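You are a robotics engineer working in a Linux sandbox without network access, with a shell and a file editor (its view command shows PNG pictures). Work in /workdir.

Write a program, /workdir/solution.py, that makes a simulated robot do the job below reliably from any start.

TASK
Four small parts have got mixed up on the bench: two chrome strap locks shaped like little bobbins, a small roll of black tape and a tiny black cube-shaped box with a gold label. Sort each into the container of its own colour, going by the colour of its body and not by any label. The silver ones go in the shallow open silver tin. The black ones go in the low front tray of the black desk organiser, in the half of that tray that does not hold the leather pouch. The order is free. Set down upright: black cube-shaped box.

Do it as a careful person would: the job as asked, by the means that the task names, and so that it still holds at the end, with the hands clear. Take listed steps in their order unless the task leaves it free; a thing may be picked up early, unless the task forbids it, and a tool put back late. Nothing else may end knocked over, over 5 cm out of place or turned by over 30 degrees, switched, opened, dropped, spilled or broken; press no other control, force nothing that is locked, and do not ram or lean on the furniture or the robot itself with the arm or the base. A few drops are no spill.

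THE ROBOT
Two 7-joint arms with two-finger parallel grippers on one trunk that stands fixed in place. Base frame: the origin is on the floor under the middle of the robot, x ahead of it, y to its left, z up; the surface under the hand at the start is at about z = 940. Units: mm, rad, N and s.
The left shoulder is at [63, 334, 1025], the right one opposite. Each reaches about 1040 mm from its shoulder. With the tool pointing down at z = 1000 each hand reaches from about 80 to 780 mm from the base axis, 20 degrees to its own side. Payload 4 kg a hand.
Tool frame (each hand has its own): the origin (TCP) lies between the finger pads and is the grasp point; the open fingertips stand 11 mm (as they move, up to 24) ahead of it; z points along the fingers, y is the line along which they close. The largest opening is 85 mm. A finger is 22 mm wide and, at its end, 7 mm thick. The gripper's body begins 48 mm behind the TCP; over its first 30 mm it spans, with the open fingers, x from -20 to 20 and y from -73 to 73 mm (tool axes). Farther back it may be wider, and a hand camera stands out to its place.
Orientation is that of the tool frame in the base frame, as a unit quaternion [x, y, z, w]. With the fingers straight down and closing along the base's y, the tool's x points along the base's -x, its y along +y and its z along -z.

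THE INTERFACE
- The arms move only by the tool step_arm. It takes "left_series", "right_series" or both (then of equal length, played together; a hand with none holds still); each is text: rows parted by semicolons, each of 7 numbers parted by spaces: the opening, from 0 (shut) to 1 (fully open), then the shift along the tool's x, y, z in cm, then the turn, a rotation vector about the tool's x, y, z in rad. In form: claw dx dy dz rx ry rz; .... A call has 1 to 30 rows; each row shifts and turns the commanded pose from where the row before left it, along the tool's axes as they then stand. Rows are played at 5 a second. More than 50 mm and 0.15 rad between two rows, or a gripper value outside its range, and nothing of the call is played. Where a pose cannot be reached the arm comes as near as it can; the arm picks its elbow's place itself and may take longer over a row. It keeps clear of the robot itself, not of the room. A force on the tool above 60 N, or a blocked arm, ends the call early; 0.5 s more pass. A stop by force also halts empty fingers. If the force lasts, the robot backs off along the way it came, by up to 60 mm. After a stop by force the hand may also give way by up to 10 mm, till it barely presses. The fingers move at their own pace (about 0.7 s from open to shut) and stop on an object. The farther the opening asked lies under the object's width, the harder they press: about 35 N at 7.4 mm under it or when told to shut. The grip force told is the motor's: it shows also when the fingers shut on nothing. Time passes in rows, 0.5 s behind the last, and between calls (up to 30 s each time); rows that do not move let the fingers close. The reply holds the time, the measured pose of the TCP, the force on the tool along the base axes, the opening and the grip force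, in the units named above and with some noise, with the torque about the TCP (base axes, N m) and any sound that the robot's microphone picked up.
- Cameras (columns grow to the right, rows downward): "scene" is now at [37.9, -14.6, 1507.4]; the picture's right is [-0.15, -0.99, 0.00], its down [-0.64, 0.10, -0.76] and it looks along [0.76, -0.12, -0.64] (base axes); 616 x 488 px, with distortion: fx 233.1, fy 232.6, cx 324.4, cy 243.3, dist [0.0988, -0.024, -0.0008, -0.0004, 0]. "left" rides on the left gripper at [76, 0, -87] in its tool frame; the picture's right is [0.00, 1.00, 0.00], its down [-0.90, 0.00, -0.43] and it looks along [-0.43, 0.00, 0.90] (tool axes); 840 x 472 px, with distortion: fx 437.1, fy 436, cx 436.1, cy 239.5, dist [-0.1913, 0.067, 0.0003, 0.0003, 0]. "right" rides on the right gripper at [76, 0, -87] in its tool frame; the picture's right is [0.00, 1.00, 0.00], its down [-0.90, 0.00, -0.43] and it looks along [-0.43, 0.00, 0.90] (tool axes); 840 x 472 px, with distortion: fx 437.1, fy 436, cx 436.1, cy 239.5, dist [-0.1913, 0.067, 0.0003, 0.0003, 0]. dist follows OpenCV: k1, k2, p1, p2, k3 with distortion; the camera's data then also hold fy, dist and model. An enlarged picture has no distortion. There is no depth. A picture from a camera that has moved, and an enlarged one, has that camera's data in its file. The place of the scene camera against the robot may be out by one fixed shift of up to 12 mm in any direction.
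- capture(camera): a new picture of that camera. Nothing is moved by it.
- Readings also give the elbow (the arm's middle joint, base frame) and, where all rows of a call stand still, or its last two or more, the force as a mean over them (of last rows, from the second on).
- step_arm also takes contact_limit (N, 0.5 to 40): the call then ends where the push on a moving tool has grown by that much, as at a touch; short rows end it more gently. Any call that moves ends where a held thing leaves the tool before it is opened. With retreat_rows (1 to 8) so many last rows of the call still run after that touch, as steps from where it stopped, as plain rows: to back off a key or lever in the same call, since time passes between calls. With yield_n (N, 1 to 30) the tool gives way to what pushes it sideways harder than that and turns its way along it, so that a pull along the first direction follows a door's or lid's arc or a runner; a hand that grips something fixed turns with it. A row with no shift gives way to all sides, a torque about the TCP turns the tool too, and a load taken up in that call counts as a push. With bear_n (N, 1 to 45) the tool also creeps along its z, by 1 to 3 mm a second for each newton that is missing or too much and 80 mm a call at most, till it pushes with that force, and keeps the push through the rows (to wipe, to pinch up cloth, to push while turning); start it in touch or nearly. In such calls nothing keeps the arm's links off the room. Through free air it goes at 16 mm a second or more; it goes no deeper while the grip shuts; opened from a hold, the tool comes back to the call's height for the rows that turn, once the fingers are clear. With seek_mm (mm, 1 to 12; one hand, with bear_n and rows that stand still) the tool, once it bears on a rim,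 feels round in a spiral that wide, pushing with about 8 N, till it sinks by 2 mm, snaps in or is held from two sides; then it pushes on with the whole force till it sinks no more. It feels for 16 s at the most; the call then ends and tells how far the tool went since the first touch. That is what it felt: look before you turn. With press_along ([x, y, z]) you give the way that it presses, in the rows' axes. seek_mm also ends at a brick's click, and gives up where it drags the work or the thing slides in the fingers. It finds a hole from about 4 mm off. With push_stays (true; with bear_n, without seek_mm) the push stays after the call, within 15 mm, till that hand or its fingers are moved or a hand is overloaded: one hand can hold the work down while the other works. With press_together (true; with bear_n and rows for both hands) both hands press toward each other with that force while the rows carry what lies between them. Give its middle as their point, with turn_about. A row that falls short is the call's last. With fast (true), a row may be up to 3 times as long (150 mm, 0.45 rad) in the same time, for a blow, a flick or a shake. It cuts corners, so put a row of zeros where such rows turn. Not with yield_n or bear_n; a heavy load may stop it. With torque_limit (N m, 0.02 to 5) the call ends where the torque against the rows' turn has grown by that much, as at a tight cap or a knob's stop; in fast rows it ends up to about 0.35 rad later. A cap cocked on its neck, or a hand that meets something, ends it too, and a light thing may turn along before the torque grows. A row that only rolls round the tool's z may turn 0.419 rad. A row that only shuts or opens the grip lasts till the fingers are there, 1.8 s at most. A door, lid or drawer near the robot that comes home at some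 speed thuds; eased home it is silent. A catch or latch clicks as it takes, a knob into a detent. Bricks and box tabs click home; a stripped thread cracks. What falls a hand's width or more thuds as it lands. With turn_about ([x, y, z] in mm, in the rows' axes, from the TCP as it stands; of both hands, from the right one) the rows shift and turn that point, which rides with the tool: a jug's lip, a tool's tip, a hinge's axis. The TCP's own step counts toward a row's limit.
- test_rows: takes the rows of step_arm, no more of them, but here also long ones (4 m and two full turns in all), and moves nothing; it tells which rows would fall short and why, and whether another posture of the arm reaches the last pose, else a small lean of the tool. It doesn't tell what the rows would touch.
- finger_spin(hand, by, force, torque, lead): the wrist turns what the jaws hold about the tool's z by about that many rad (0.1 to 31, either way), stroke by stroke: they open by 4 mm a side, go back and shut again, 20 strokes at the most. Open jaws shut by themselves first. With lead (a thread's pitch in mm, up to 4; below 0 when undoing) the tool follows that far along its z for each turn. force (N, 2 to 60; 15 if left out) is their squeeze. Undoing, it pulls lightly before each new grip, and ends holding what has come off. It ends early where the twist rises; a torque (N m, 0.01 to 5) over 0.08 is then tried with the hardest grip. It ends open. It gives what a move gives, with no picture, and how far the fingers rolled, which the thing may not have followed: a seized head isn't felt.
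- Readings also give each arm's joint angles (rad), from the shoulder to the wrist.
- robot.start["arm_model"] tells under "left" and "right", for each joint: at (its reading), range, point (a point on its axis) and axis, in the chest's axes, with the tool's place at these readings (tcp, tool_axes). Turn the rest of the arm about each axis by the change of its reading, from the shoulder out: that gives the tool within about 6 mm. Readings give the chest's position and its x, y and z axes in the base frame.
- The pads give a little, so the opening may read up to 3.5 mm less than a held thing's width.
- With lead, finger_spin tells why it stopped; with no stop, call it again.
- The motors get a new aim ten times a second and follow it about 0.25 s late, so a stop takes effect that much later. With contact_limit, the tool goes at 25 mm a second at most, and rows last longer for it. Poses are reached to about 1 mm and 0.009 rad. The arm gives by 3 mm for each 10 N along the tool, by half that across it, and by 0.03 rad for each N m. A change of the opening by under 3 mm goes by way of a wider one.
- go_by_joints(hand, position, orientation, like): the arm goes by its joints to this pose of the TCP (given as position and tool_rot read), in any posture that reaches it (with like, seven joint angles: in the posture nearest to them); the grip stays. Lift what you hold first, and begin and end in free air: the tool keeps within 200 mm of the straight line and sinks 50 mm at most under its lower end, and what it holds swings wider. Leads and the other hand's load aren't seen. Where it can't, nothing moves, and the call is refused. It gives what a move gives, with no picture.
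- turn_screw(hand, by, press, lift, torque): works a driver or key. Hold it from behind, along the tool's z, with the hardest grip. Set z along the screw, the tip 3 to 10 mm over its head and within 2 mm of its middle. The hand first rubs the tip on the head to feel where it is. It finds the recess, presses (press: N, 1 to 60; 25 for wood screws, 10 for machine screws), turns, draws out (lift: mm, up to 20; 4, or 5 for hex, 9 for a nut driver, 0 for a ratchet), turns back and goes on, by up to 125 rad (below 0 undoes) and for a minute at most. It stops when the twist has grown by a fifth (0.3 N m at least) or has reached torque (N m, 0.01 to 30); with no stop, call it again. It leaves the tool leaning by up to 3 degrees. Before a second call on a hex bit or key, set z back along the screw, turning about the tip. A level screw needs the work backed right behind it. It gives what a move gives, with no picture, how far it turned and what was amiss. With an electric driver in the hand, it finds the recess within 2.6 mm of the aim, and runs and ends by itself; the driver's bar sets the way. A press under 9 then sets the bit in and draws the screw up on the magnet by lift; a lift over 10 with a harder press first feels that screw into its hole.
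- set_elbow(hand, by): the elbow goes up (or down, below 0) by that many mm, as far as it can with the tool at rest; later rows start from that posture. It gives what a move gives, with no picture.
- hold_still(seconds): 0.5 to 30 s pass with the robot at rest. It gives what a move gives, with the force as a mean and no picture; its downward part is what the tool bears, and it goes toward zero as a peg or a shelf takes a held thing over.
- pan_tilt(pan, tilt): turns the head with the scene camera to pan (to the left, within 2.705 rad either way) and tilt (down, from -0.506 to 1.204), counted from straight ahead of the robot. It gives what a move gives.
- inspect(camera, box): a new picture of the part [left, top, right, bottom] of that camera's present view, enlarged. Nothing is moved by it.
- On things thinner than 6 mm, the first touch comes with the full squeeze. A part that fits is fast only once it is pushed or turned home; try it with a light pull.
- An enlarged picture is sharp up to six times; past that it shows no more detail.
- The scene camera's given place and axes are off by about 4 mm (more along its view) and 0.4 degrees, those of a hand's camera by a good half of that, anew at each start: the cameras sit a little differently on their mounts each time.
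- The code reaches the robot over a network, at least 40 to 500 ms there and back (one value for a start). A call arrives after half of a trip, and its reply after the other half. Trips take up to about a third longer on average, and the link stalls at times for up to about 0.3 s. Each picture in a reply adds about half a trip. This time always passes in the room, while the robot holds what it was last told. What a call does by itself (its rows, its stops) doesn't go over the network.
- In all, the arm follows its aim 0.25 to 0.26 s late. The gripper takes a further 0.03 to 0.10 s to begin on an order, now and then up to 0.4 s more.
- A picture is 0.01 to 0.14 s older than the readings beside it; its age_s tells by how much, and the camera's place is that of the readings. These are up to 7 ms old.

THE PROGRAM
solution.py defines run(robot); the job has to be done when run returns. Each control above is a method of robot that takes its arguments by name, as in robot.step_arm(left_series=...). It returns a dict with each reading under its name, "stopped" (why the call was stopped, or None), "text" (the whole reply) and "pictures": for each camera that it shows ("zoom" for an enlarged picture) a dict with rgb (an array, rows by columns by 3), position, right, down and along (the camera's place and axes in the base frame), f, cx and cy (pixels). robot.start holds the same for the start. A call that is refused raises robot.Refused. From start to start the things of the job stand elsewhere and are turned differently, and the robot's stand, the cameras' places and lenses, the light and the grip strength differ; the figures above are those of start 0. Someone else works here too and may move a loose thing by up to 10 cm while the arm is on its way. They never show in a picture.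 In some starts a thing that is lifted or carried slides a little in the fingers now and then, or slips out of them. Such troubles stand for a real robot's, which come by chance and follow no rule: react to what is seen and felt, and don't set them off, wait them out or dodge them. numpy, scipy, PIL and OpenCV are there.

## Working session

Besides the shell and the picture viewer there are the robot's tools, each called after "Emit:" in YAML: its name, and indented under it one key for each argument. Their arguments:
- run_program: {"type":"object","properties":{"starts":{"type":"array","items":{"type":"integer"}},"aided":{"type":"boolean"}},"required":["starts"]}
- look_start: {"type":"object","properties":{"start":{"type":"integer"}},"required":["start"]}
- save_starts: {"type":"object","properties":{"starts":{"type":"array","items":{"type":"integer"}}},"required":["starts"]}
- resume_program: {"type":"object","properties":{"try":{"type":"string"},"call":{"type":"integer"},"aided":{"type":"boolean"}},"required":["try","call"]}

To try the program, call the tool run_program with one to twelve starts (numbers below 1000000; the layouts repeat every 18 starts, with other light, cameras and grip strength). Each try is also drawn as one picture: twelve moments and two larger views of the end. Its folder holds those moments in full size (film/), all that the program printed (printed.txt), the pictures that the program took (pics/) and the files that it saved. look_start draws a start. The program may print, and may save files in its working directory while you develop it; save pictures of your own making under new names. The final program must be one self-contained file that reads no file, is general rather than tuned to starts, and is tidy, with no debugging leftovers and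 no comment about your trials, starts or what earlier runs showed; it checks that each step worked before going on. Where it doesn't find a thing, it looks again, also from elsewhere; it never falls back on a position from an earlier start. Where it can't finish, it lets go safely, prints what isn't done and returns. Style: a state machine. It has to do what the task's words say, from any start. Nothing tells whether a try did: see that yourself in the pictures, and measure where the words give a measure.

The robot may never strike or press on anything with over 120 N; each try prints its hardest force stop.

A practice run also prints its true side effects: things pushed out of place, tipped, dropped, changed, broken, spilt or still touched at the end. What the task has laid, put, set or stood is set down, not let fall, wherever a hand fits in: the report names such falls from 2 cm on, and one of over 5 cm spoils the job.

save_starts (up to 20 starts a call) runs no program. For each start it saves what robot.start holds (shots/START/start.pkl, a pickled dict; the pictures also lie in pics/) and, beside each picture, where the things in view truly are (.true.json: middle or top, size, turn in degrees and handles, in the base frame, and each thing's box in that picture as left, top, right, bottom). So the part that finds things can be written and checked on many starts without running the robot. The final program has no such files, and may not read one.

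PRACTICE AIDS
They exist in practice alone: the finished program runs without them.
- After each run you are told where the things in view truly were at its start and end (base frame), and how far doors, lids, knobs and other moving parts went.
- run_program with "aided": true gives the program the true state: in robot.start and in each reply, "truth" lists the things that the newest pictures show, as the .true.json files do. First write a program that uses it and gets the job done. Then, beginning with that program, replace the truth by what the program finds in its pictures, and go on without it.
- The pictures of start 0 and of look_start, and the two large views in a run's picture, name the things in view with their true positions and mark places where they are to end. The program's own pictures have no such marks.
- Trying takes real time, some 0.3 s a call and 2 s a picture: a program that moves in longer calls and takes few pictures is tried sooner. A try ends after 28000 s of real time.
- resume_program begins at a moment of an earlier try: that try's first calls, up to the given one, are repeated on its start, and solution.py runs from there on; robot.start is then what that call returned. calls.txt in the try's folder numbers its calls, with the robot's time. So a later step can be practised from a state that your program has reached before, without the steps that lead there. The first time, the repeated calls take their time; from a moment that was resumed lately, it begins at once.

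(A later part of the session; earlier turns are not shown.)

View /tmp/sheet0.png

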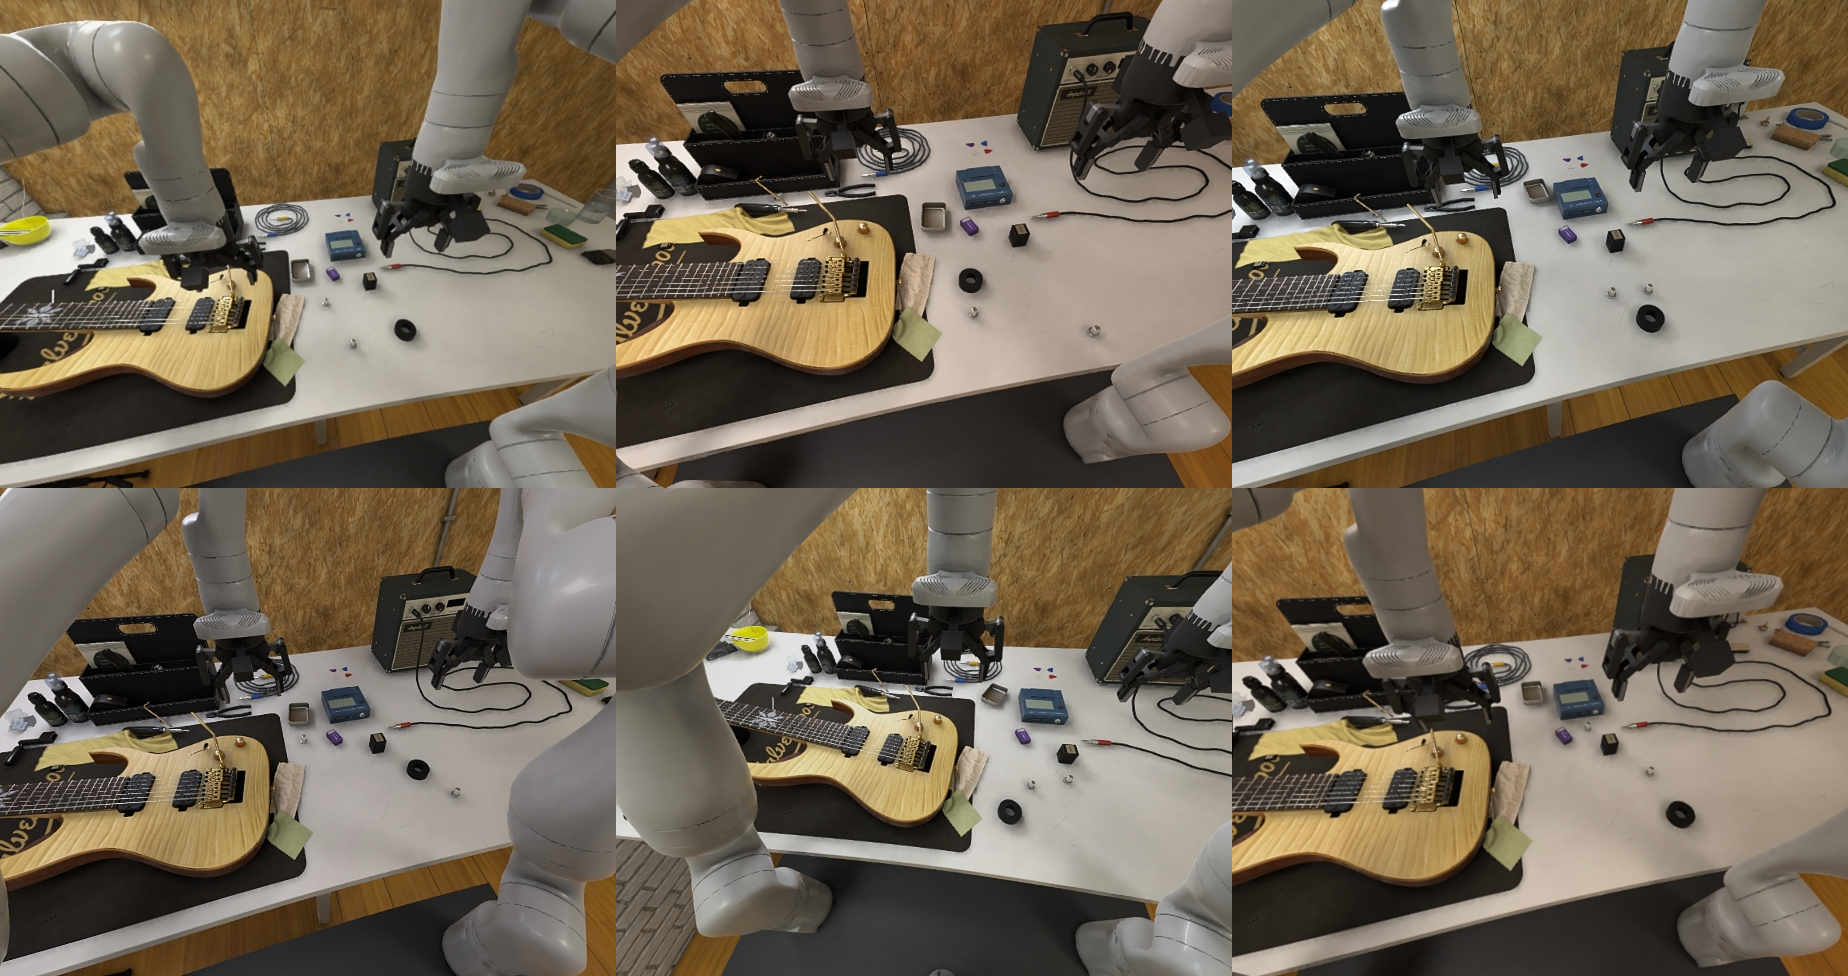

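```bash
cd /workdir; mkdir -p dev; cat > dev/lib0.py <<'E'
import numpy as np, time
from scipy.spatial.transform import Rotation as Rot, Slerp
DOWN = np.diag([-1.,1.,-1.])
def ori(yaw=0., pitch=0., roll=0.):
    # yaw about base z; pitch>0: fingers lean forward (away from the camera side)
    return Rot.from_euler('z',yaw).as_matrix() @ Rot.from_euler('y',-pitch).as_matrix() @ Rot.from_euler('x',roll).as_matrix() @ DOWN
class H:
    def __init__(s,robot):
        s.r=robot; s.last=robot.start; s.grip={'left':1.,'right':1.}
    def pose(s,h):
        return np.array(s.last[h+'_position'],float), Rot.from_quat(s.last[h+'_tool_rot']).as_matrix()
    def rows(s,h,p,R,step=45,turn=.14):
        p0,R0=s.pose(h); p=np.array(p,float)
        rv=Rot.from_matrix(R0.T@R).as_rotvec()
        n=int(max(1,np.ceil(np.linalg.norm(p-p0)/step),np.ceil(np.linalg.norm(rv)/turn)))
        out=[]
        for i in range(n):
            Ri=R0@Rot.from_rotvec(rv*i/n).as_matrix()
            d=Ri.T@(p-p0)/n/10
            out.append([s.grip[h],*d,*(rv/n)])
        return out
    def txt(s,rows): return '; '.join(' '.join(f'{v:.5f}' for v in r) for r in rows)
    def move(s,h,p,R,step=45,**k):
        rows=s.rows(h,p,R,step)
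        for i in range(0,len(rows),30):
            s.last=s.r.step_arm(**{h+'_series':s.txt(rows[i:i+30])},**k)
        q,Q=s.pose(h)
        print(h,'to',np.round(p,1),'got',q,'angerr',round(np.linalg.norm(Rot.from_matrix(Q.T@R).as_rotvec()),4),s.last['stopped'],'t',s.last['time'],'pics',list(s.last.get('pictures',{})), s.last[h+'_joint angles'], s.last[h+'_elbow'])
        return s.last
E
cat dev/lib0.py > solution.py; cat >> solution.py <<'E'
def run(robot):
    h=H(robot)
    print([a for a in dir(robot) if not a.startswith('_')])
    print(robot.start.get('truth'))
    r=h.move('left',[450,300,1250],ori())
    print(r['text'])
    r=h.move('right',[400,-400,1250],ori())
    r=robot.pan_tilt(pan=0.3,tilt=0.65); print(r['text'], list(r['pictures']))
    r=robot.capture(camera='scene'); print(r['text'], r.keys())
    r=h.move('left',[640,330,1200],ori(0,0.2))
    r=robot.capture(camera='left')
    r=h.move('left',[700,330,1130],ori(0,0.2))
    r=robot.capture(camera='left')
    r=robot.inspect(camera='left',box=[200,100,620,336]); print(r['text'], {k:(v if k!='rgb' else v.shape) for k,v in r['pictures']['zoom'].items()})
    r=h.move('left',[700,260,1100],ori(0,0.1))
    r=robot.capture(camera='left')
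    r=h.move('left',[600,560,1150],ori(-1.0,0.5))
    r=robot.capture(camera='left')
    r=h.move('left',[450,300,1250],ori())
    r=h.move('right',[440,-220,1060],ori(0,0.0))
    r=robot.capture(camera='right')
    r=h.move('right',[400,-220,1030],ori(0,0.5))
    r=robot.capture(camera='right')
    r=h.move('right',[427,-81,1030],ori(0,0.0))
    r=robot.capture(camera='right')
    r=h.move('right',[558,-22,1050],ori(0,0.0))
    r=robot.capture(camera='right')
    r=h.move('right',[317,-263,1030],ori(0,0.0))
    r=robot.capture(camera='right')
E
```

```text
(no output)
```

Emit:
run_program:
  starts: [0]
  aided: true

```text
start 0: the program ran to its end; ended at 34 s after 24 calls; force stops 0; side effects: none; picture: runs/003_start0/film.png
truly, at the start (base frame, mm): chrome strap lock middle [302.0, -126.0, 952.0], turned -149.0 degrees; pick tin middle [558.0, -22.0, 950.0], turned -1.0 degrees; chrome strap lock middle [427.0, -81.0, 952.0], turned 67.0 degrees; roll of black tape middle [317.0, -263.0, 949.0], turned 43.0 degrees; organiser front tray top [766.0, 260.0, 944.0], turned 0.0 degrees; black shim box middle [470.0, -220.0, 959.0], turned 0.0 degrees; seventh string fine tuner middle [368.0, 138.0, 1011.0], turned to -0.0 degrees (shut -900.0, open 900.0); sixth string fine tuner middle [378.0, 137.0, 1010.0], turned to -0.0 degrees (shut -900.0, open 900.0); fifth string fine tuner middle [389.0, 136.0, 1010.0], turned to -0.0 degrees (shut -900.0, open 900.0); fourth string fine tuner middle [399.0, 135.0, 1010.0], turned to -0.0 degrees (shut -900.0, open 900.0); third string fine tuner middle [410.0, 134.0, 1010.0], turned to -0.0 degrees (shut -900.0, open 900.0); second string fine tuner middle [420.0, 132.0, 1010.0],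 turned to -0.0 degrees (shut -900.0, open 900.0); first string fine tuner middle [431.0, 131.0, 1011.0], turned to -0.0 degrees (shut -900.0, open 900.0); floating bridge middle [401.0, 157.0, 1002.0], turned to 0.0 degrees (shut 0.0, open 11.0); tremolo arm middle [506.0, 172.0, 1040.0], turned to 0.1 degrees (shut 0.0, open -100.0); guitar volume knob middle [485.0, 164.0, 1009.0], turned to 0.0 degrees (shut 0.0, open 300.0)
truly, at the end (base frame, mm): chrome strap lock middle [302.0, -126.0, 952.0], turned -149.0 degrees; pick tin middle [558.0, -22.0, 950.0], turned -1.0 degrees; chrome strap lock middle [427.0, -81.0, 952.0], turned 67.0 degrees; roll of black tape middle [317.0, -263.0, 949.0], turned 43.0 degrees; organiser front tray top [766.0, 260.0, 944.0], turned 0.0 degrees; black shim box middle [470.0, -220.0, 959.0], turned 0.0 degrees; black shim box lid middle [470.0, -220.0, 981.0], turned 0.0 degrees; red lead plug middle [530.0, -308.0, 947.0], turned 0.0 degrees; tremolo arm middle [506.0, 172.0, 1040.0], turned to 0.1 degrees (shut 0.0, open -100.0); electric guitar middle [427.0, 546.0, 1024.0], turned -4.0 degrees; purple block battery middle [530.0, -120.0, 948.0], turned 20.0 degrees; guitar volume knob middle [485.0, 164.0, 1009.0], turned to 0.0 degrees (shut 0.0, open 300.0); high e string middle [453.0, 491.0, 1055.0], slid to -0.0 (shut 0.0, open 3.0); high b string middle [444.0, 492.0, 1055.0], slid to -0.0 (shut 0.0, open 3.0); third string middle [436.0, 493.0, 1055.0], slid to -0.0 (shut 0.0, open 3.0); fourth string middle [427.0, 493.0, 1055.0], slid to -0.0 (shut 0.0, open 3.0)
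truly, parts that move: seventh string fine tuner turns from -900 (shut) to 900 (open) degrees: -0 at the start, -0 to -0 on the way, -0 at the end; sixth string fine tuner turns from -900 (shut) to 900 (open) degrees: -0 at the start, -0 to -0 on the way, -0 at the end; fifth string fine tuner turns from -900 (shut) to 900 (open) degrees: -0 at the start, -0 to -0 on the way, -0 at the end; fourth string fine tuner turns from -900 (shut) to 900 (open) degrees: -0 at the start, -0 to -0 on the way, -0 at the end; third string fine tuner turns from -900 (shut) to 900 (open) degrees: -0 at the start, -0 to -0 on the way, -0 at the end; second string fine tuner turns from -900 (shut) to 900 (open) degrees: -0 at the start, -0 to -0 on the way, -0 at the end; first string fine tuner turns from -900 (shut) to 900 (open) degrees: -0 at the start, -0 to -0 on the way, -0 at the end; floating bridge turns from 0 (shut) to 11 (open) degrees: 0 at the start, 0 to 0 on the way, 0 at the end
2, 0.255, -0.037, 0.89, 0.01, 1.997, 3.06]
left_elbow: [167.5, 326.5, 1432.6]
right_position: [401.8, -401.6, 1249.2]
right_tool_rot: [0.0, 1.0, 0.0, 0.0]
right_contact_force: [-0.6, -0.3, 0.8]
right_ft_torque: [-0.02, 0.0, -0.02]
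right_gripper_width: 85.3
right_gripper_force: 0.1
right_joint angles: [1.957, -0.346, 1.628, 1.082, 0.382, 2.009, 2.986]
right_elbow: [124.2, -450.5, 1422.8]
chest position: [-0.1, -0.1, 1024.8]
chest axes: [[1.0, 0.0, 0.0], [0.0, 1.0, 0.0], [0.0, 0.0, 1.0]]
head pan, tilt: [0.298, 0.649] []
taken dict_keys(['stopped', 'text', 'taken', 'truth', 'pictures'])
left to [ 640  330 1200] got [ 641.2  329.  1193.8] angerr 0.0046 None t 8.4 pics [] [-0.108, 0.599, -0.325, 0.588, 0.211, 1.777, 3.063] [293.9, 362.0, 1375.9]
left to [ 700  330 1130] got [ 701.5  328.3 1128.5] angerr 0.0031 None t 10.0 pics [] [-0.084, 0.742, -0.309, 0.541, 0.234, 1.674, 3.067] [342.1, 358.1, 1337.4]
1.86 times; it has an f, cx and cy of its own {'position': array([ 609.8,  328.4, 1199. ]), 'right': array([2.3e-03, 1.0e+00, 6.0e-04]), 'down': array([ 0.7981, -0.0022,  0.6026]), 'along': array([ 0.6026, -0.0009, -0.7981]), 'f': 814.7, 'cx': 476.7, 'cy': 281.7, 'age_s': 0.043, 'rgb': (475, 840, 3)}
left to [ 700  260 1100] got [ 699.3  261.9 1101.5] angerr 0.0072 None t 12.5 pics [] [0.058, 0.859, -0.288, 0.377, 0.251, 1.815, 2.972] [378.0, 317.5, 1299.6]
left to [ 600  560 1150] got [ 659.3  382.7 1126.3] angerr 0.6505 None t 16.6 pics [] [-0.496, 1.131, -2.187, 0.817, 1.595, 2.049, 3.063] [384.1, 523.8, 1211.2]
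left to [ 450  300 1250] got [ 443.8  291.7 1249.2] angerr 0.0049 None t 19.3 pics [] [-0.531, 0.419, -1.244, 0.908, 0.452, 2.047, 2.676] [196.2, 423.7, 1414.0]
right to [ 440 -220 1060] got [ 438.8 -219.8 1057.2] angerr 0.0072 None t 21.4 pics [] [2.498, -0.426, 1.852, 1.606, 0.412, 1.429, 2.457] [202.5, -419.7, 1409.8]
right to [ 400 -220 1030] got [ 400.5 -221.  1032.7] angerr 0.0062 None t 24.0 pics [] [1.47, -0.255, 0.761, 2.192, 0.682, 0.838, 2.058] [55.4, -429.3, 1433.8]
right to [ 427  -81 1030] got [ 425.4  -78.3 1034.2] angerr 0.0028 None t 27.4 pics [] [1.122, 0.389, 0.77, 1.506, -0.276, 1.356, 2.81] [139.6, -184.3, 1412.2]
right to [ 558  -22 1050] got [ 555.5  -25.6 1049.1] angerr 0.0028 None t 30.2 pics [] [0.82, 0.731, 0.689, 0.876, -0.442, 1.651, 2.834] [258.8, -128.1, 1336.3]
right to [ 317 -263 1030] got [ 314.2 -261.6 1027.6] angerr 0.0072 None t 33.2 pics [] [1.089, -0.14, 0.744, 2.018, 0.094, 1.223, 2.759] [37.4, -379.8, 1441.3]
```

```bash
cd /workdir/runs/003_start0; ls . pics; cat calls.txt | cut -c1-200; head -c 6000 printed.txt | tail -c 3000
```

```text
.:
calls.txt
film
film.png
pics
printed.txt
solution.py

pics:
000_left.json
000_left.png
000_right.json
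000_right.png
000_scene.json
000_scene.png
005_scene.json
005_scene.png
007_left.json
007_left.png
009_left.json
009_left.png
010_zoom.json
010_zoom.png
013_left.json
013_left.png
015_left.json
015_left.png
019_right.json
019_right.png
021_right.json
021_right.png
024_right.json
024_right.png
027_right.json
027_right.png
029_right.json
029_right.png
1 1.9 s step_arm
2 4.4 s step_arm
3 6.1 s pan_tilt
4 6.4 s capture
5 8.4 s step_arm
6 8.7 s capture
7 10.0 s step_arm
8 10.3 s capture
9 10.8 s inspect
10 12.5 s step_arm
11 12.8 s capture
12 16.6 s step_arm
13 16.9 s capture
14 19.3 s step_arm
15 21.4 s step_arm
16 21.6 s capture
17 24.0 s step_arm
18 24.4 s capture
19 27.4 s step_arm
20 27.7 s capture
21 30.2 s step_arm
22 30.6 s capture
23 33.2 s step_arm
24 33.5 s capture
], 'pivot': [485.0, 165.0, 1000.0], 'now': 0.0, 'shut_open': [0.0, 300.0]}]
left to [ 450  300 1250] got [ 451.1  299.9 1252.4] angerr 0.0028 None t 1.9 pics [] [0.049, 0.257, -0.038, 0.888, 0.009, 1.998, 3.06] [170.3, 330.6, 1432.4]
time: 1.9
left_position: [451.1, 299.9, 1252.4]
left_tool_rot: [0.0, 1.0, -0.001, -0.001]
left_contact_force: [0.5, 0.4, 0.8]
left_ft_torque: [-0.03, 0.04, -0.02]
left_gripper_width: 85.2
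left_gripper_force: 0.1
left_joint angles: [0.049, 0.257, -0.038, 0.888, 0.009, 1.998, 3.06]
left_elbow: [170.3, 330.6, 1432.4]
right_position: [310.8, -212.1, 1237.1]
right_tool_rot: [0.0, 1.0, 0.001, 0.0]
right_contact_force: [-0.3, 0.5, 0.5]
right_ft_torque: [0.0, -0.01, -0.04]
right_gripper_width: 85.3
right_gripper_force: 0.2
right_joint angles: [1.478, -0.122, 0.885, 1.312, 0.099, 1.904, 2.578]
right_elbow: [62.0, -377.7, 1442.3]
left joints allow a turn about the tool's z of: [0.0, -6.283]
chest position: [-0.1, -0.1, 1024.8]
chest axes: [[1.0, 0.0, 0.0], [0.0, 1.0, 0.0], [0.0, 0.0, 1.0]]
head pan, tilt: [-0.155, 0.702]
right to [ 400 -400 1250] got [ 402.3 -401.7 1249.1] angerr 0.0045 None t 4.4 pics [] [1.963, -0.349, 1.632, 1.077, 0.382, 2.012, 2.985] [125.9, -455.6, 1419.5]
time: 6.1
left_position: [451.0, 299.6, 1252.4]
left_tool_rot: [0.0, 1.0, 0.0, 0.0]
left_contact_force: [-0.5, 0.0, 0.8]
left_ft_torque: [-0.01, 0.06, 0.05]
left_gripper_width: 85.2
left_gripper_force: 0.0
left_joint angles: [0.052, 0.255, -0.037, 0.89, 0.01, 1.997, 3.06]
left_elbow: [167.5, 326.5, 1432.6]
right_position: [401.8, -401.6, 1249.2]
right_tool_rot: [0.0, 1.0, 0.0, 0.0]
right_contact_force: [-0.6, -0.3, 0.8]
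right_ft_torque: [-0.02, 0.0, -0.02]
right_gripper_width: 85.3
right_gripper_force: 0.1
right_joint angles: [1.957, -0.346, 1.628, 1.082, 0.382, 2.009, 2.986]
right_elbow: [124.2, -450.5, 1422.8]
chest position: [-0.1, -0.1, 1024.8]
chest axes: [[1.0, 0.0, 0.0], [0.0, 1.0, 0.0], [0.0, 0.0, 1.0]]
head pan, tilt: [0.298, 0.649] []
taken dict_keys(['stopped', 'text', 'taken', 'truth', 'pictures'])
left to [ 640  330 1200] got [ 641.2  329.  1193.8] angerr 0.0046 None t 8.4 pics [] [-0.108, 0.599, -0.325, 0.588, 0.211, 1.777, 3.063] [293.9, 362.0, 1375.9]
left to [ 700  330 1130] got [ 701.5  328.3 1128.5] angerr 0.0031 None t 10.0 pics [] [-0.084, 0.742, -0.309, 0.541, 0.234, 1.674, 3.067] [342.1, 358.1, 1337.4]
1.86 times; it has an f, cx and cy of its own {'position': array([ 609.8,  328.4, 1199. ]), 'right': array([2.3e-03, 1.0e+00, 6.0e-04]), 'down': array([ 0.7981, -0.0022,  0.6026]), 'along': array([ 0.6026, -0.0009, -0.7981]), 'f': 814.7, 'cx': 476.7, 'cy': 281.7, 'age_s': 0.043, 'rgb': (475, 840, 3)}
left to [ 700  260 1100] got [ 699.3  261.9 1101.5] angerr 0.0072 None t 12.5 pics [] [0.058, 0.859, -0.288, 0.377, 0.251, 1.815, 2.972] [378.0, 317.5, 1299.6]
left to [ 600  560 1150] got [ 659.3  382.7 1126.3] angerr 0.6505 None t 16.6 pics [] [-0.496, 1.131, -2.187, 0.817, 1.595, 2.049, 3.063] [384.1, 523.8, 1211.2]
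left to [ 450  3
```

View /workdir/runs/003_start0/film.png

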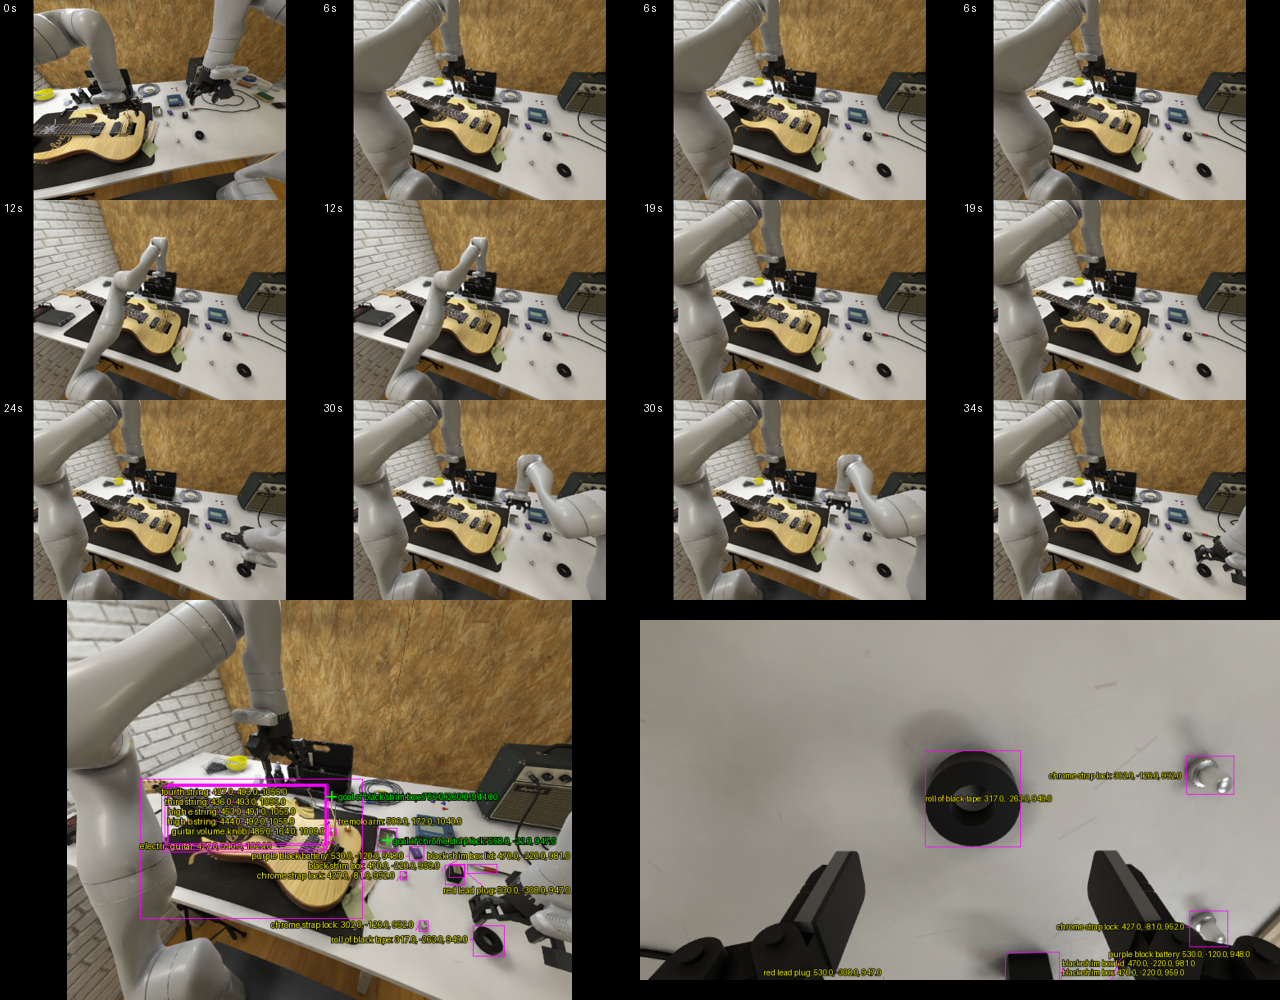

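View /workdir/runs/003_start0/pics/009_left.png

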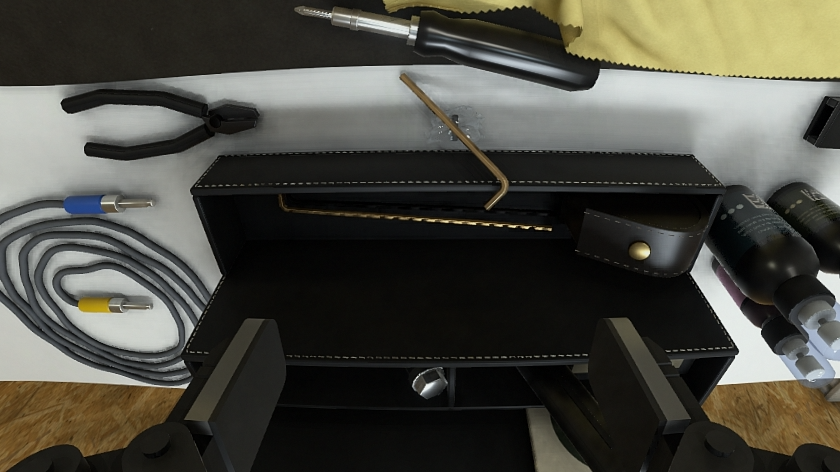

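View /workdir/runs/003_start0/pics/013_left.png

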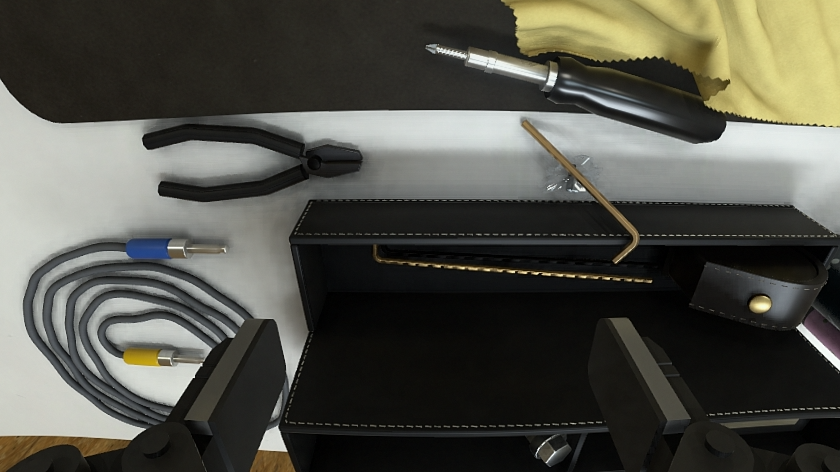

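View /workdir/runs/003_start0/pics/015_left.png

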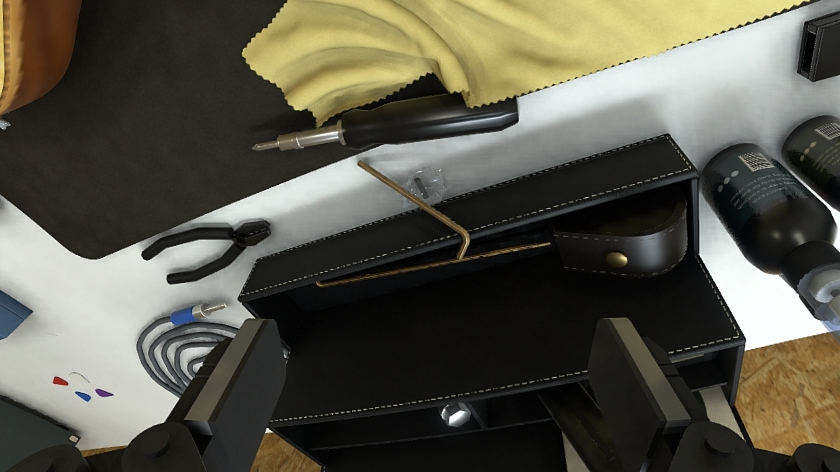

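View /workdir/runs/003_start0/pics/021_right.png

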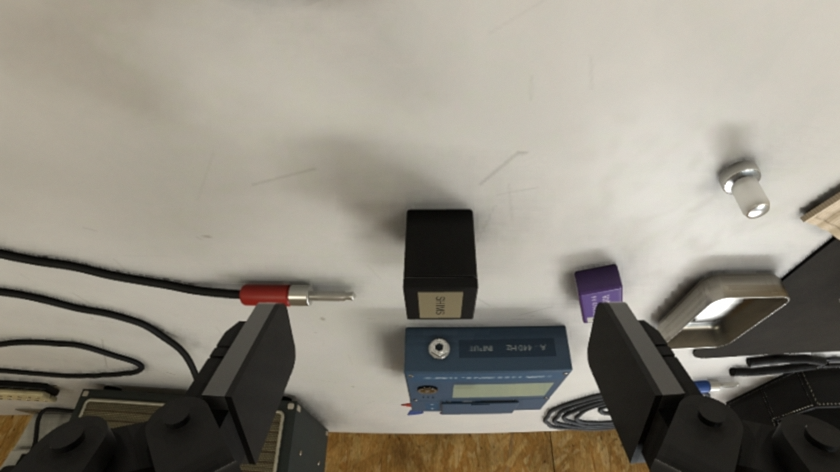

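```bash
cd /workdir; cat > dev/cam.py <<'E'
import numpy as np, cv2, json
from PIL import Image
def load(base):
    d=json.load(open(base+'.json')); d={k:(np.array(v) if isinstance(v,list) else v) for k,v in d.items()}
    d['rgb']=np.array(Image.open(base+'.png').convert('RGB')); return d
def K(p): return np.array([[p['f'],0,p['cx']],[0,p.get('fy',p['f']),p['cy']],[0,0,1.]])
def D(p): return np.array(p.get('dist',np.zeros(5)),float)
def Rm(p): return np.array([p['right'],p['down'],p['along']],float)
def proj(p,X):
    X=np.atleast_2d(np.array(X,float)); c=(X-p['position'])@Rm(p).T
    return cv2.projectPoints(c,np.zeros(3),np.zeros(3),K(p),D(p))[0].reshape(-1,2)
def ray(p,uv):
    n=cv2.undistortPointsIter(np.array(uv,float).reshape(-1,1,2),K(p),D(p),None,None,(3,50,1e-9)).reshape(-1,2)
    d=np.c_[n,np.ones(len(n))]@Rm(p); return d/np.linalg.norm(d,axis=1,keepdims=True)
def onz(p,uv,z):
    d=ray(p,uv); return p['position']+d*((z-p['position'][2])/d[:,2])[:,None]
def tri(*obs):
    A=np.zeros((3,3));b=np.zeros(3)
    for p,uv in obs:
        d=ray(p,uv)[0];M=np.eye(3)-np.outer(d,d);A+=M;b+=M@p['position']
    X=np.linalg.solve(A,b)
    return X.round(1),[np.round(proj(p,X)[0]-uv,1) for p,uv in obs]
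def bright(rgb,g=0.5,s=1):
    a=(255*(rgb/255.)**g).astype(np.uint8)
    return cv2.resize(a,None,fx=s,fy=s,interpolation=cv2.INTER_CUBIC)
E
cd dev; python3 -c "
from cam import *
a=load('../runs/003_start0/pics/009_left');b=load('../runs/003_start0/pics/013_left');c=load('../runs/003_start0/pics/015_left');e=load('../runs/003_start0/pics/007_left')
print('front top right corner',tri((a,(191,190)),(b,(290,240)),(c,(238,299))))
print('front bottom right',tri((a,(219,155)),(b,(309,200)),(c,(256,259))))
print('front top left',tri((a,(725,189)),(c,(698,174))))
print('front bot left',tri((a,(692,155)),(c,(668,134))))
print('2nd top right',tri((a,(181,356)),(b,(279,427))))
print('2nd top left',tri((a,(738,351)),(c,(745,341))))
print('2nd at rim right',tri((a,(222,274)),(b,(309,332))))
print('key lean end',tri((a,(402,75)),(b,(524,121)),(c,(360,162))))
print('key lean bend',tri((a,(506,186)),(b,(637,239)),(c,(468,238))))
print('key lean tip',tri((a,(488,207)),(b,(616,261)),(c,(460,258))))
print('key2 end',tri((a,(551,229)),(b,(652,281)),(c,(550,244))))
print('key2 bend',tri((a,(284,209)),(b,(378,260)),(c,(320,285))))
print('snap',tri((a,(639,251)),(b,(760,304)),(c,(617,260))))
print('pouch corner',tri((a,(586,209)),(b,(707,262)),(c,(555,234))))
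print('pouch corner',tri((a,(575,251)),(b,(689,305)),(c,(562,267))))
Image.fromarray(np.vstack([bright(b['rgb'][150:460,250:840],.45,2)[:,:1180],bright(e['rgb'][100:410,150:740],.45,2)])).save('/tmp/a.png')
"
```

```text
front top right corner (array([731. , 185.2, 989.8]), [array([0.6, 0.7]), array([-0.5, -1.9]), array([0.1, 0.8])])
front bottom right (array([729.4, 184.8, 946.6]), [array([0.2, 0.3]), array([-0.2, -1. ]), array([0.2, 0.5])])
front top left (array([730.9, 501.1, 990.2]), [array([0.7, 1.7]), array([-1.2, -1.6])])
front bot left (array([729.9, 501.3, 945.3]), [array([0.1, 0.3]), array([-0.2, -0.3])])
2nd top right (array([ 796.6,  186. , 1058.3]), [array([-0., -0.]), array([0. , 0.1])])
2nd top left (array([ 797.4,  500.8, 1057.4]), [array([0.4, 0.8]), array([-0.5, -0.7])])
2nd at rim right (array([793.3, 186.9, 993.5]), [array([-0.2,  0.8]), array([ 0.2, -0.9])])
key lean end (array([681.2, 309.4, 946.7]), [array([1.1, 0.4]), array([-0.5,  0. ]), array([-0.7, -0.1])])
key lean bend (array([728.6, 366.6, 993.7]), [array([0.7, 0.7]), array([-0.2,  0.4]), array([-0.8, -0.8])])
key lean tip (array([741.1, 357.2, 995.3]), [array([0.3, 0.6]), array([-0.1, -0.1]), array([-0.4, -0.4])])
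key2 end (array([786.1, 409. , 953.5]), [array([0.6, 0.5]), array([-0.3, -0. ]), array([-0.5, -0.3])])
key2 bend (array([768.9, 224.7, 952.4]), [array([1.2, 0. ]), array([-0.8, -1. ]), array([-0.2,  0.9])])
snap (array([ 761.9,  446.1, 1009.1]), [array([0.6, 0.5]), array([-0.4, -0.2]), array([-0.4, -0.2])])
pouch corner (array([745.2, 415.4, 991.1]), [array([0.8, 1. ]), array([-0.2,  0.3]), array([-0.9, -1. ])])
pouch corner (array([775.5, 414.2, 991.2]), [array([ 0.2, -0. ]), array([-0.4, -1.2]), array([0.4, 1.1])])
```

View /tmp/a.png

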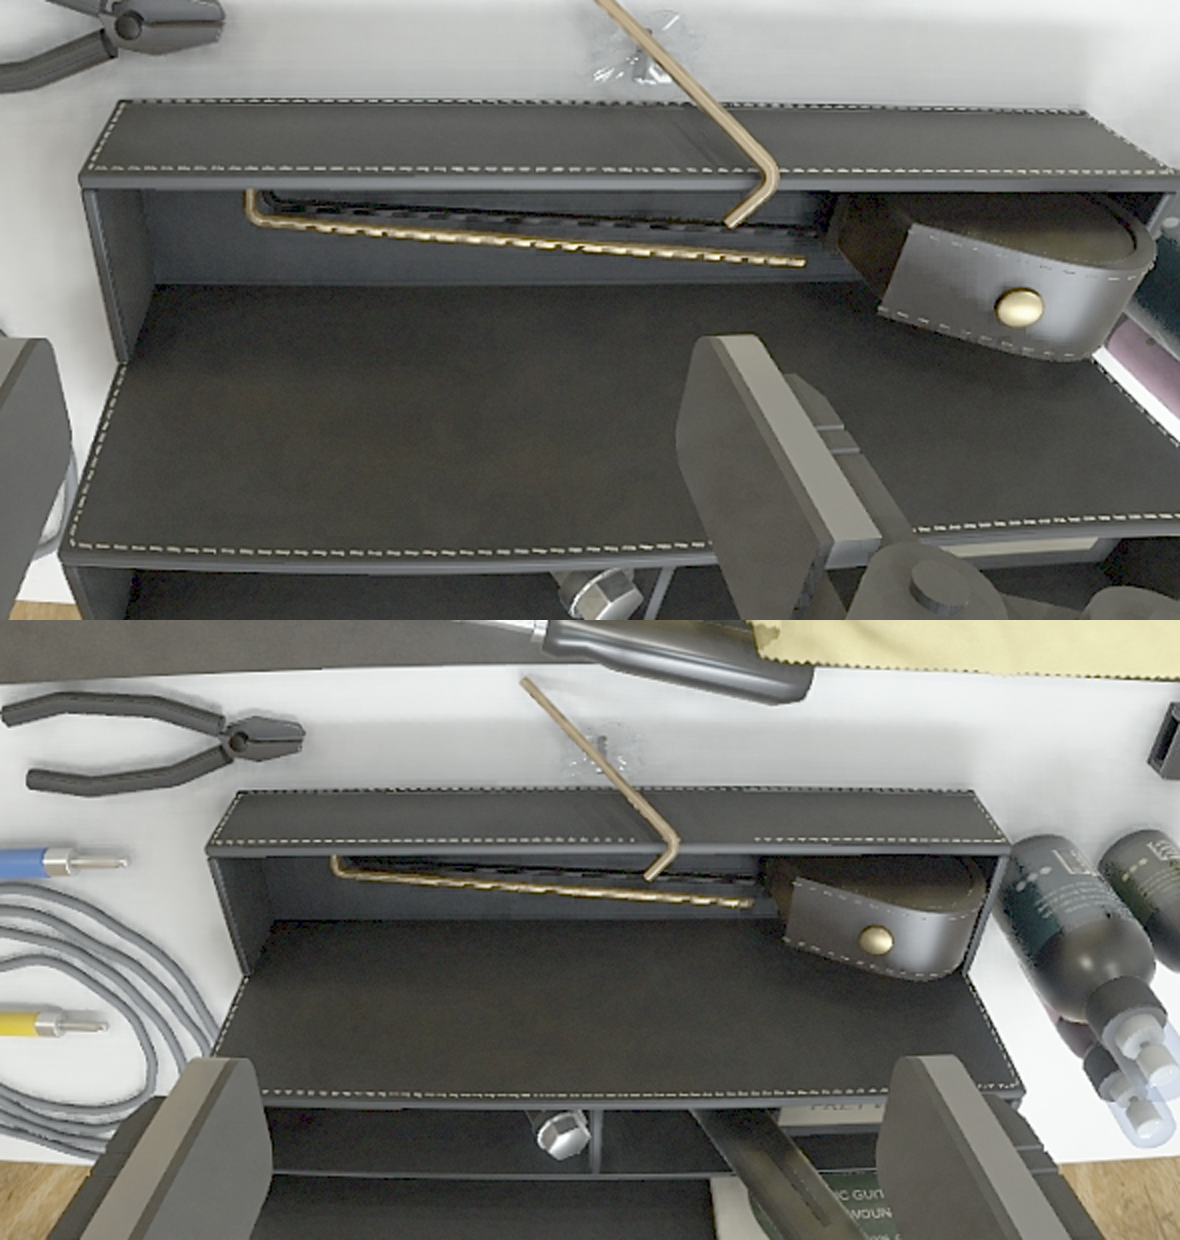

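```bash
cd /workdir/dev; python3 -c "
from cam import *
P=[load('../runs/003_start0/pics/'+n)['rgb'] for n in ['019_right','024_right','027_right','029_right']]
Image.fromarray(np.vstack([np.hstack(P[:2]),np.hstack(P[2:])])).save('/tmp/a.png')
"
cd ..; python3 -c "
from PIL import Image
W=Image.new('RGB',(616*3,400*4))
for i in range(12):
    W.paste(Image.open(f'shots/{6+i}/pics/000_scene.png').crop((0,50,616,450)),(616*(i%3),400*(i//3)))
W.save(f'/tmp/sheet1.png')
"
```

```text
(no output)
```

View /tmp/a.png

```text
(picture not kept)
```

View /tmp/sheet1.png

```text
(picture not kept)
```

```bash
cd /workdir; cat dev/lib0.py > solution.py; cat >> solution.py <<'E'
def look_at(cam_pos, target, up_hint):
    # tool pose whose camera is at cam_pos looking at target; picture's right = up_hint x along
    al=np.array(target,float)-cam_pos; al/=np.linalg.norm(al)
    r=np.array(up_hint,float); r-=al*(r@al); r/=np.linalg.norm(r)
    d=np.cross(al,r)
    C=np.array([r,d,al]).T
    Ct=np.array([[0,1,0],[-0.9032,0,-0.4292],[-0.4292,0,0.9032]]).T
    R=C@Ct.T
    return np.array(cam_pos)-R@np.array([76,0,-87.]),R
def run(robot):
    h=H(robot)
    def names(r): print('   truth',[(t['name'],t.get('centre',t.get('top')),t.get('size')) for t in r.get('truth',[])])
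    h.move('left',[450,120,1200],ori(0.3))
    # side view of left gripper from right hand camera
    p,R=look_at(np.array([440,-200,1240.]),[450,120,1240],[1,0,0]); print(p,R)
    p,R=look_at(np.array([440,-200,1240.]),[450,120,1240],[-1,0,0]); print(p,R)
    h.move('right',[420,-250,1200],ori(0))
    h.move('right',[430,-150,1230],ori(1.571,0.6))
    h.move('right',[430,-120,1250],ori(1.571,1.13))
    h.move('left',[450,160,1180],ori(0.0))
    for g in (1,50/85,0):
        h.grip['left']=g
        h.last=robot.step_arm(left_series=f'{g} 0 0 0 0 0 0'); print(g,h.last['left_gripper_width'],h.last['time'],h.last['left_position'],h.last['left_tool_rot'])
        robot.capture(camera='right')
        robot.capture(camera='left')
    h.move('left',[450,160,1180],ori(1.571))
    for g in (1,50/85,32/85,14/85):
        h.grip['left']=g
        h.last=robot.step_arm(left_series=f'{g} 0 0 0 0 0 0'); print(g,h.last['left_gripper_width'],h.last['time'],h.last['left_position'],h.last['left_tool_rot'])
        robot.capture(camera='right')
    h.move('right',[420,-250,1200],ori(0))
    h.grip['left']=0
    h.move('left',[600,250,1150],ori(0.0,0.26))
    h.move('left',[750,250,1080],ori(0.0,0.26))
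    r=robot.capture(camera='left'); names(r)
    for y in (215,250,300):
        h.move('left',[760,y,1040],ori(0.0,0.26))
        r=robot.capture(camera='left'); names(r)
        h.move('left',[760,y,990],ori(0.0,0.26))
        r=h.move('left',[760,y,960],ori(0.0,0.26),step=2,contact_limit=4); print(r['text'][:400])
        r=robot.capture(camera='left')
        h.move('left',[760,y,1040],ori(0.0,0.26))
    print(robot.test_rows(left_series='0 -10 0 0 0 0 0; 0 -10 0 0 0 0 0; 0 -30 0 0 0 0 0'))
    h.move('left',[600,250,1150],ori(0.0,0.26))
    h.grip['right']=0
    h.move('right',[400,-330,1000],ori(0))
    h.move('right',[400,-330,975],ori(0))
    r=h.move('right',[400,-330,955],ori(0.0),step=1,contact_limit=3); print(r['text'][:900])
    h.move('right',[400,-330,1100],ori(0))
E
```

```text
(no output)
```

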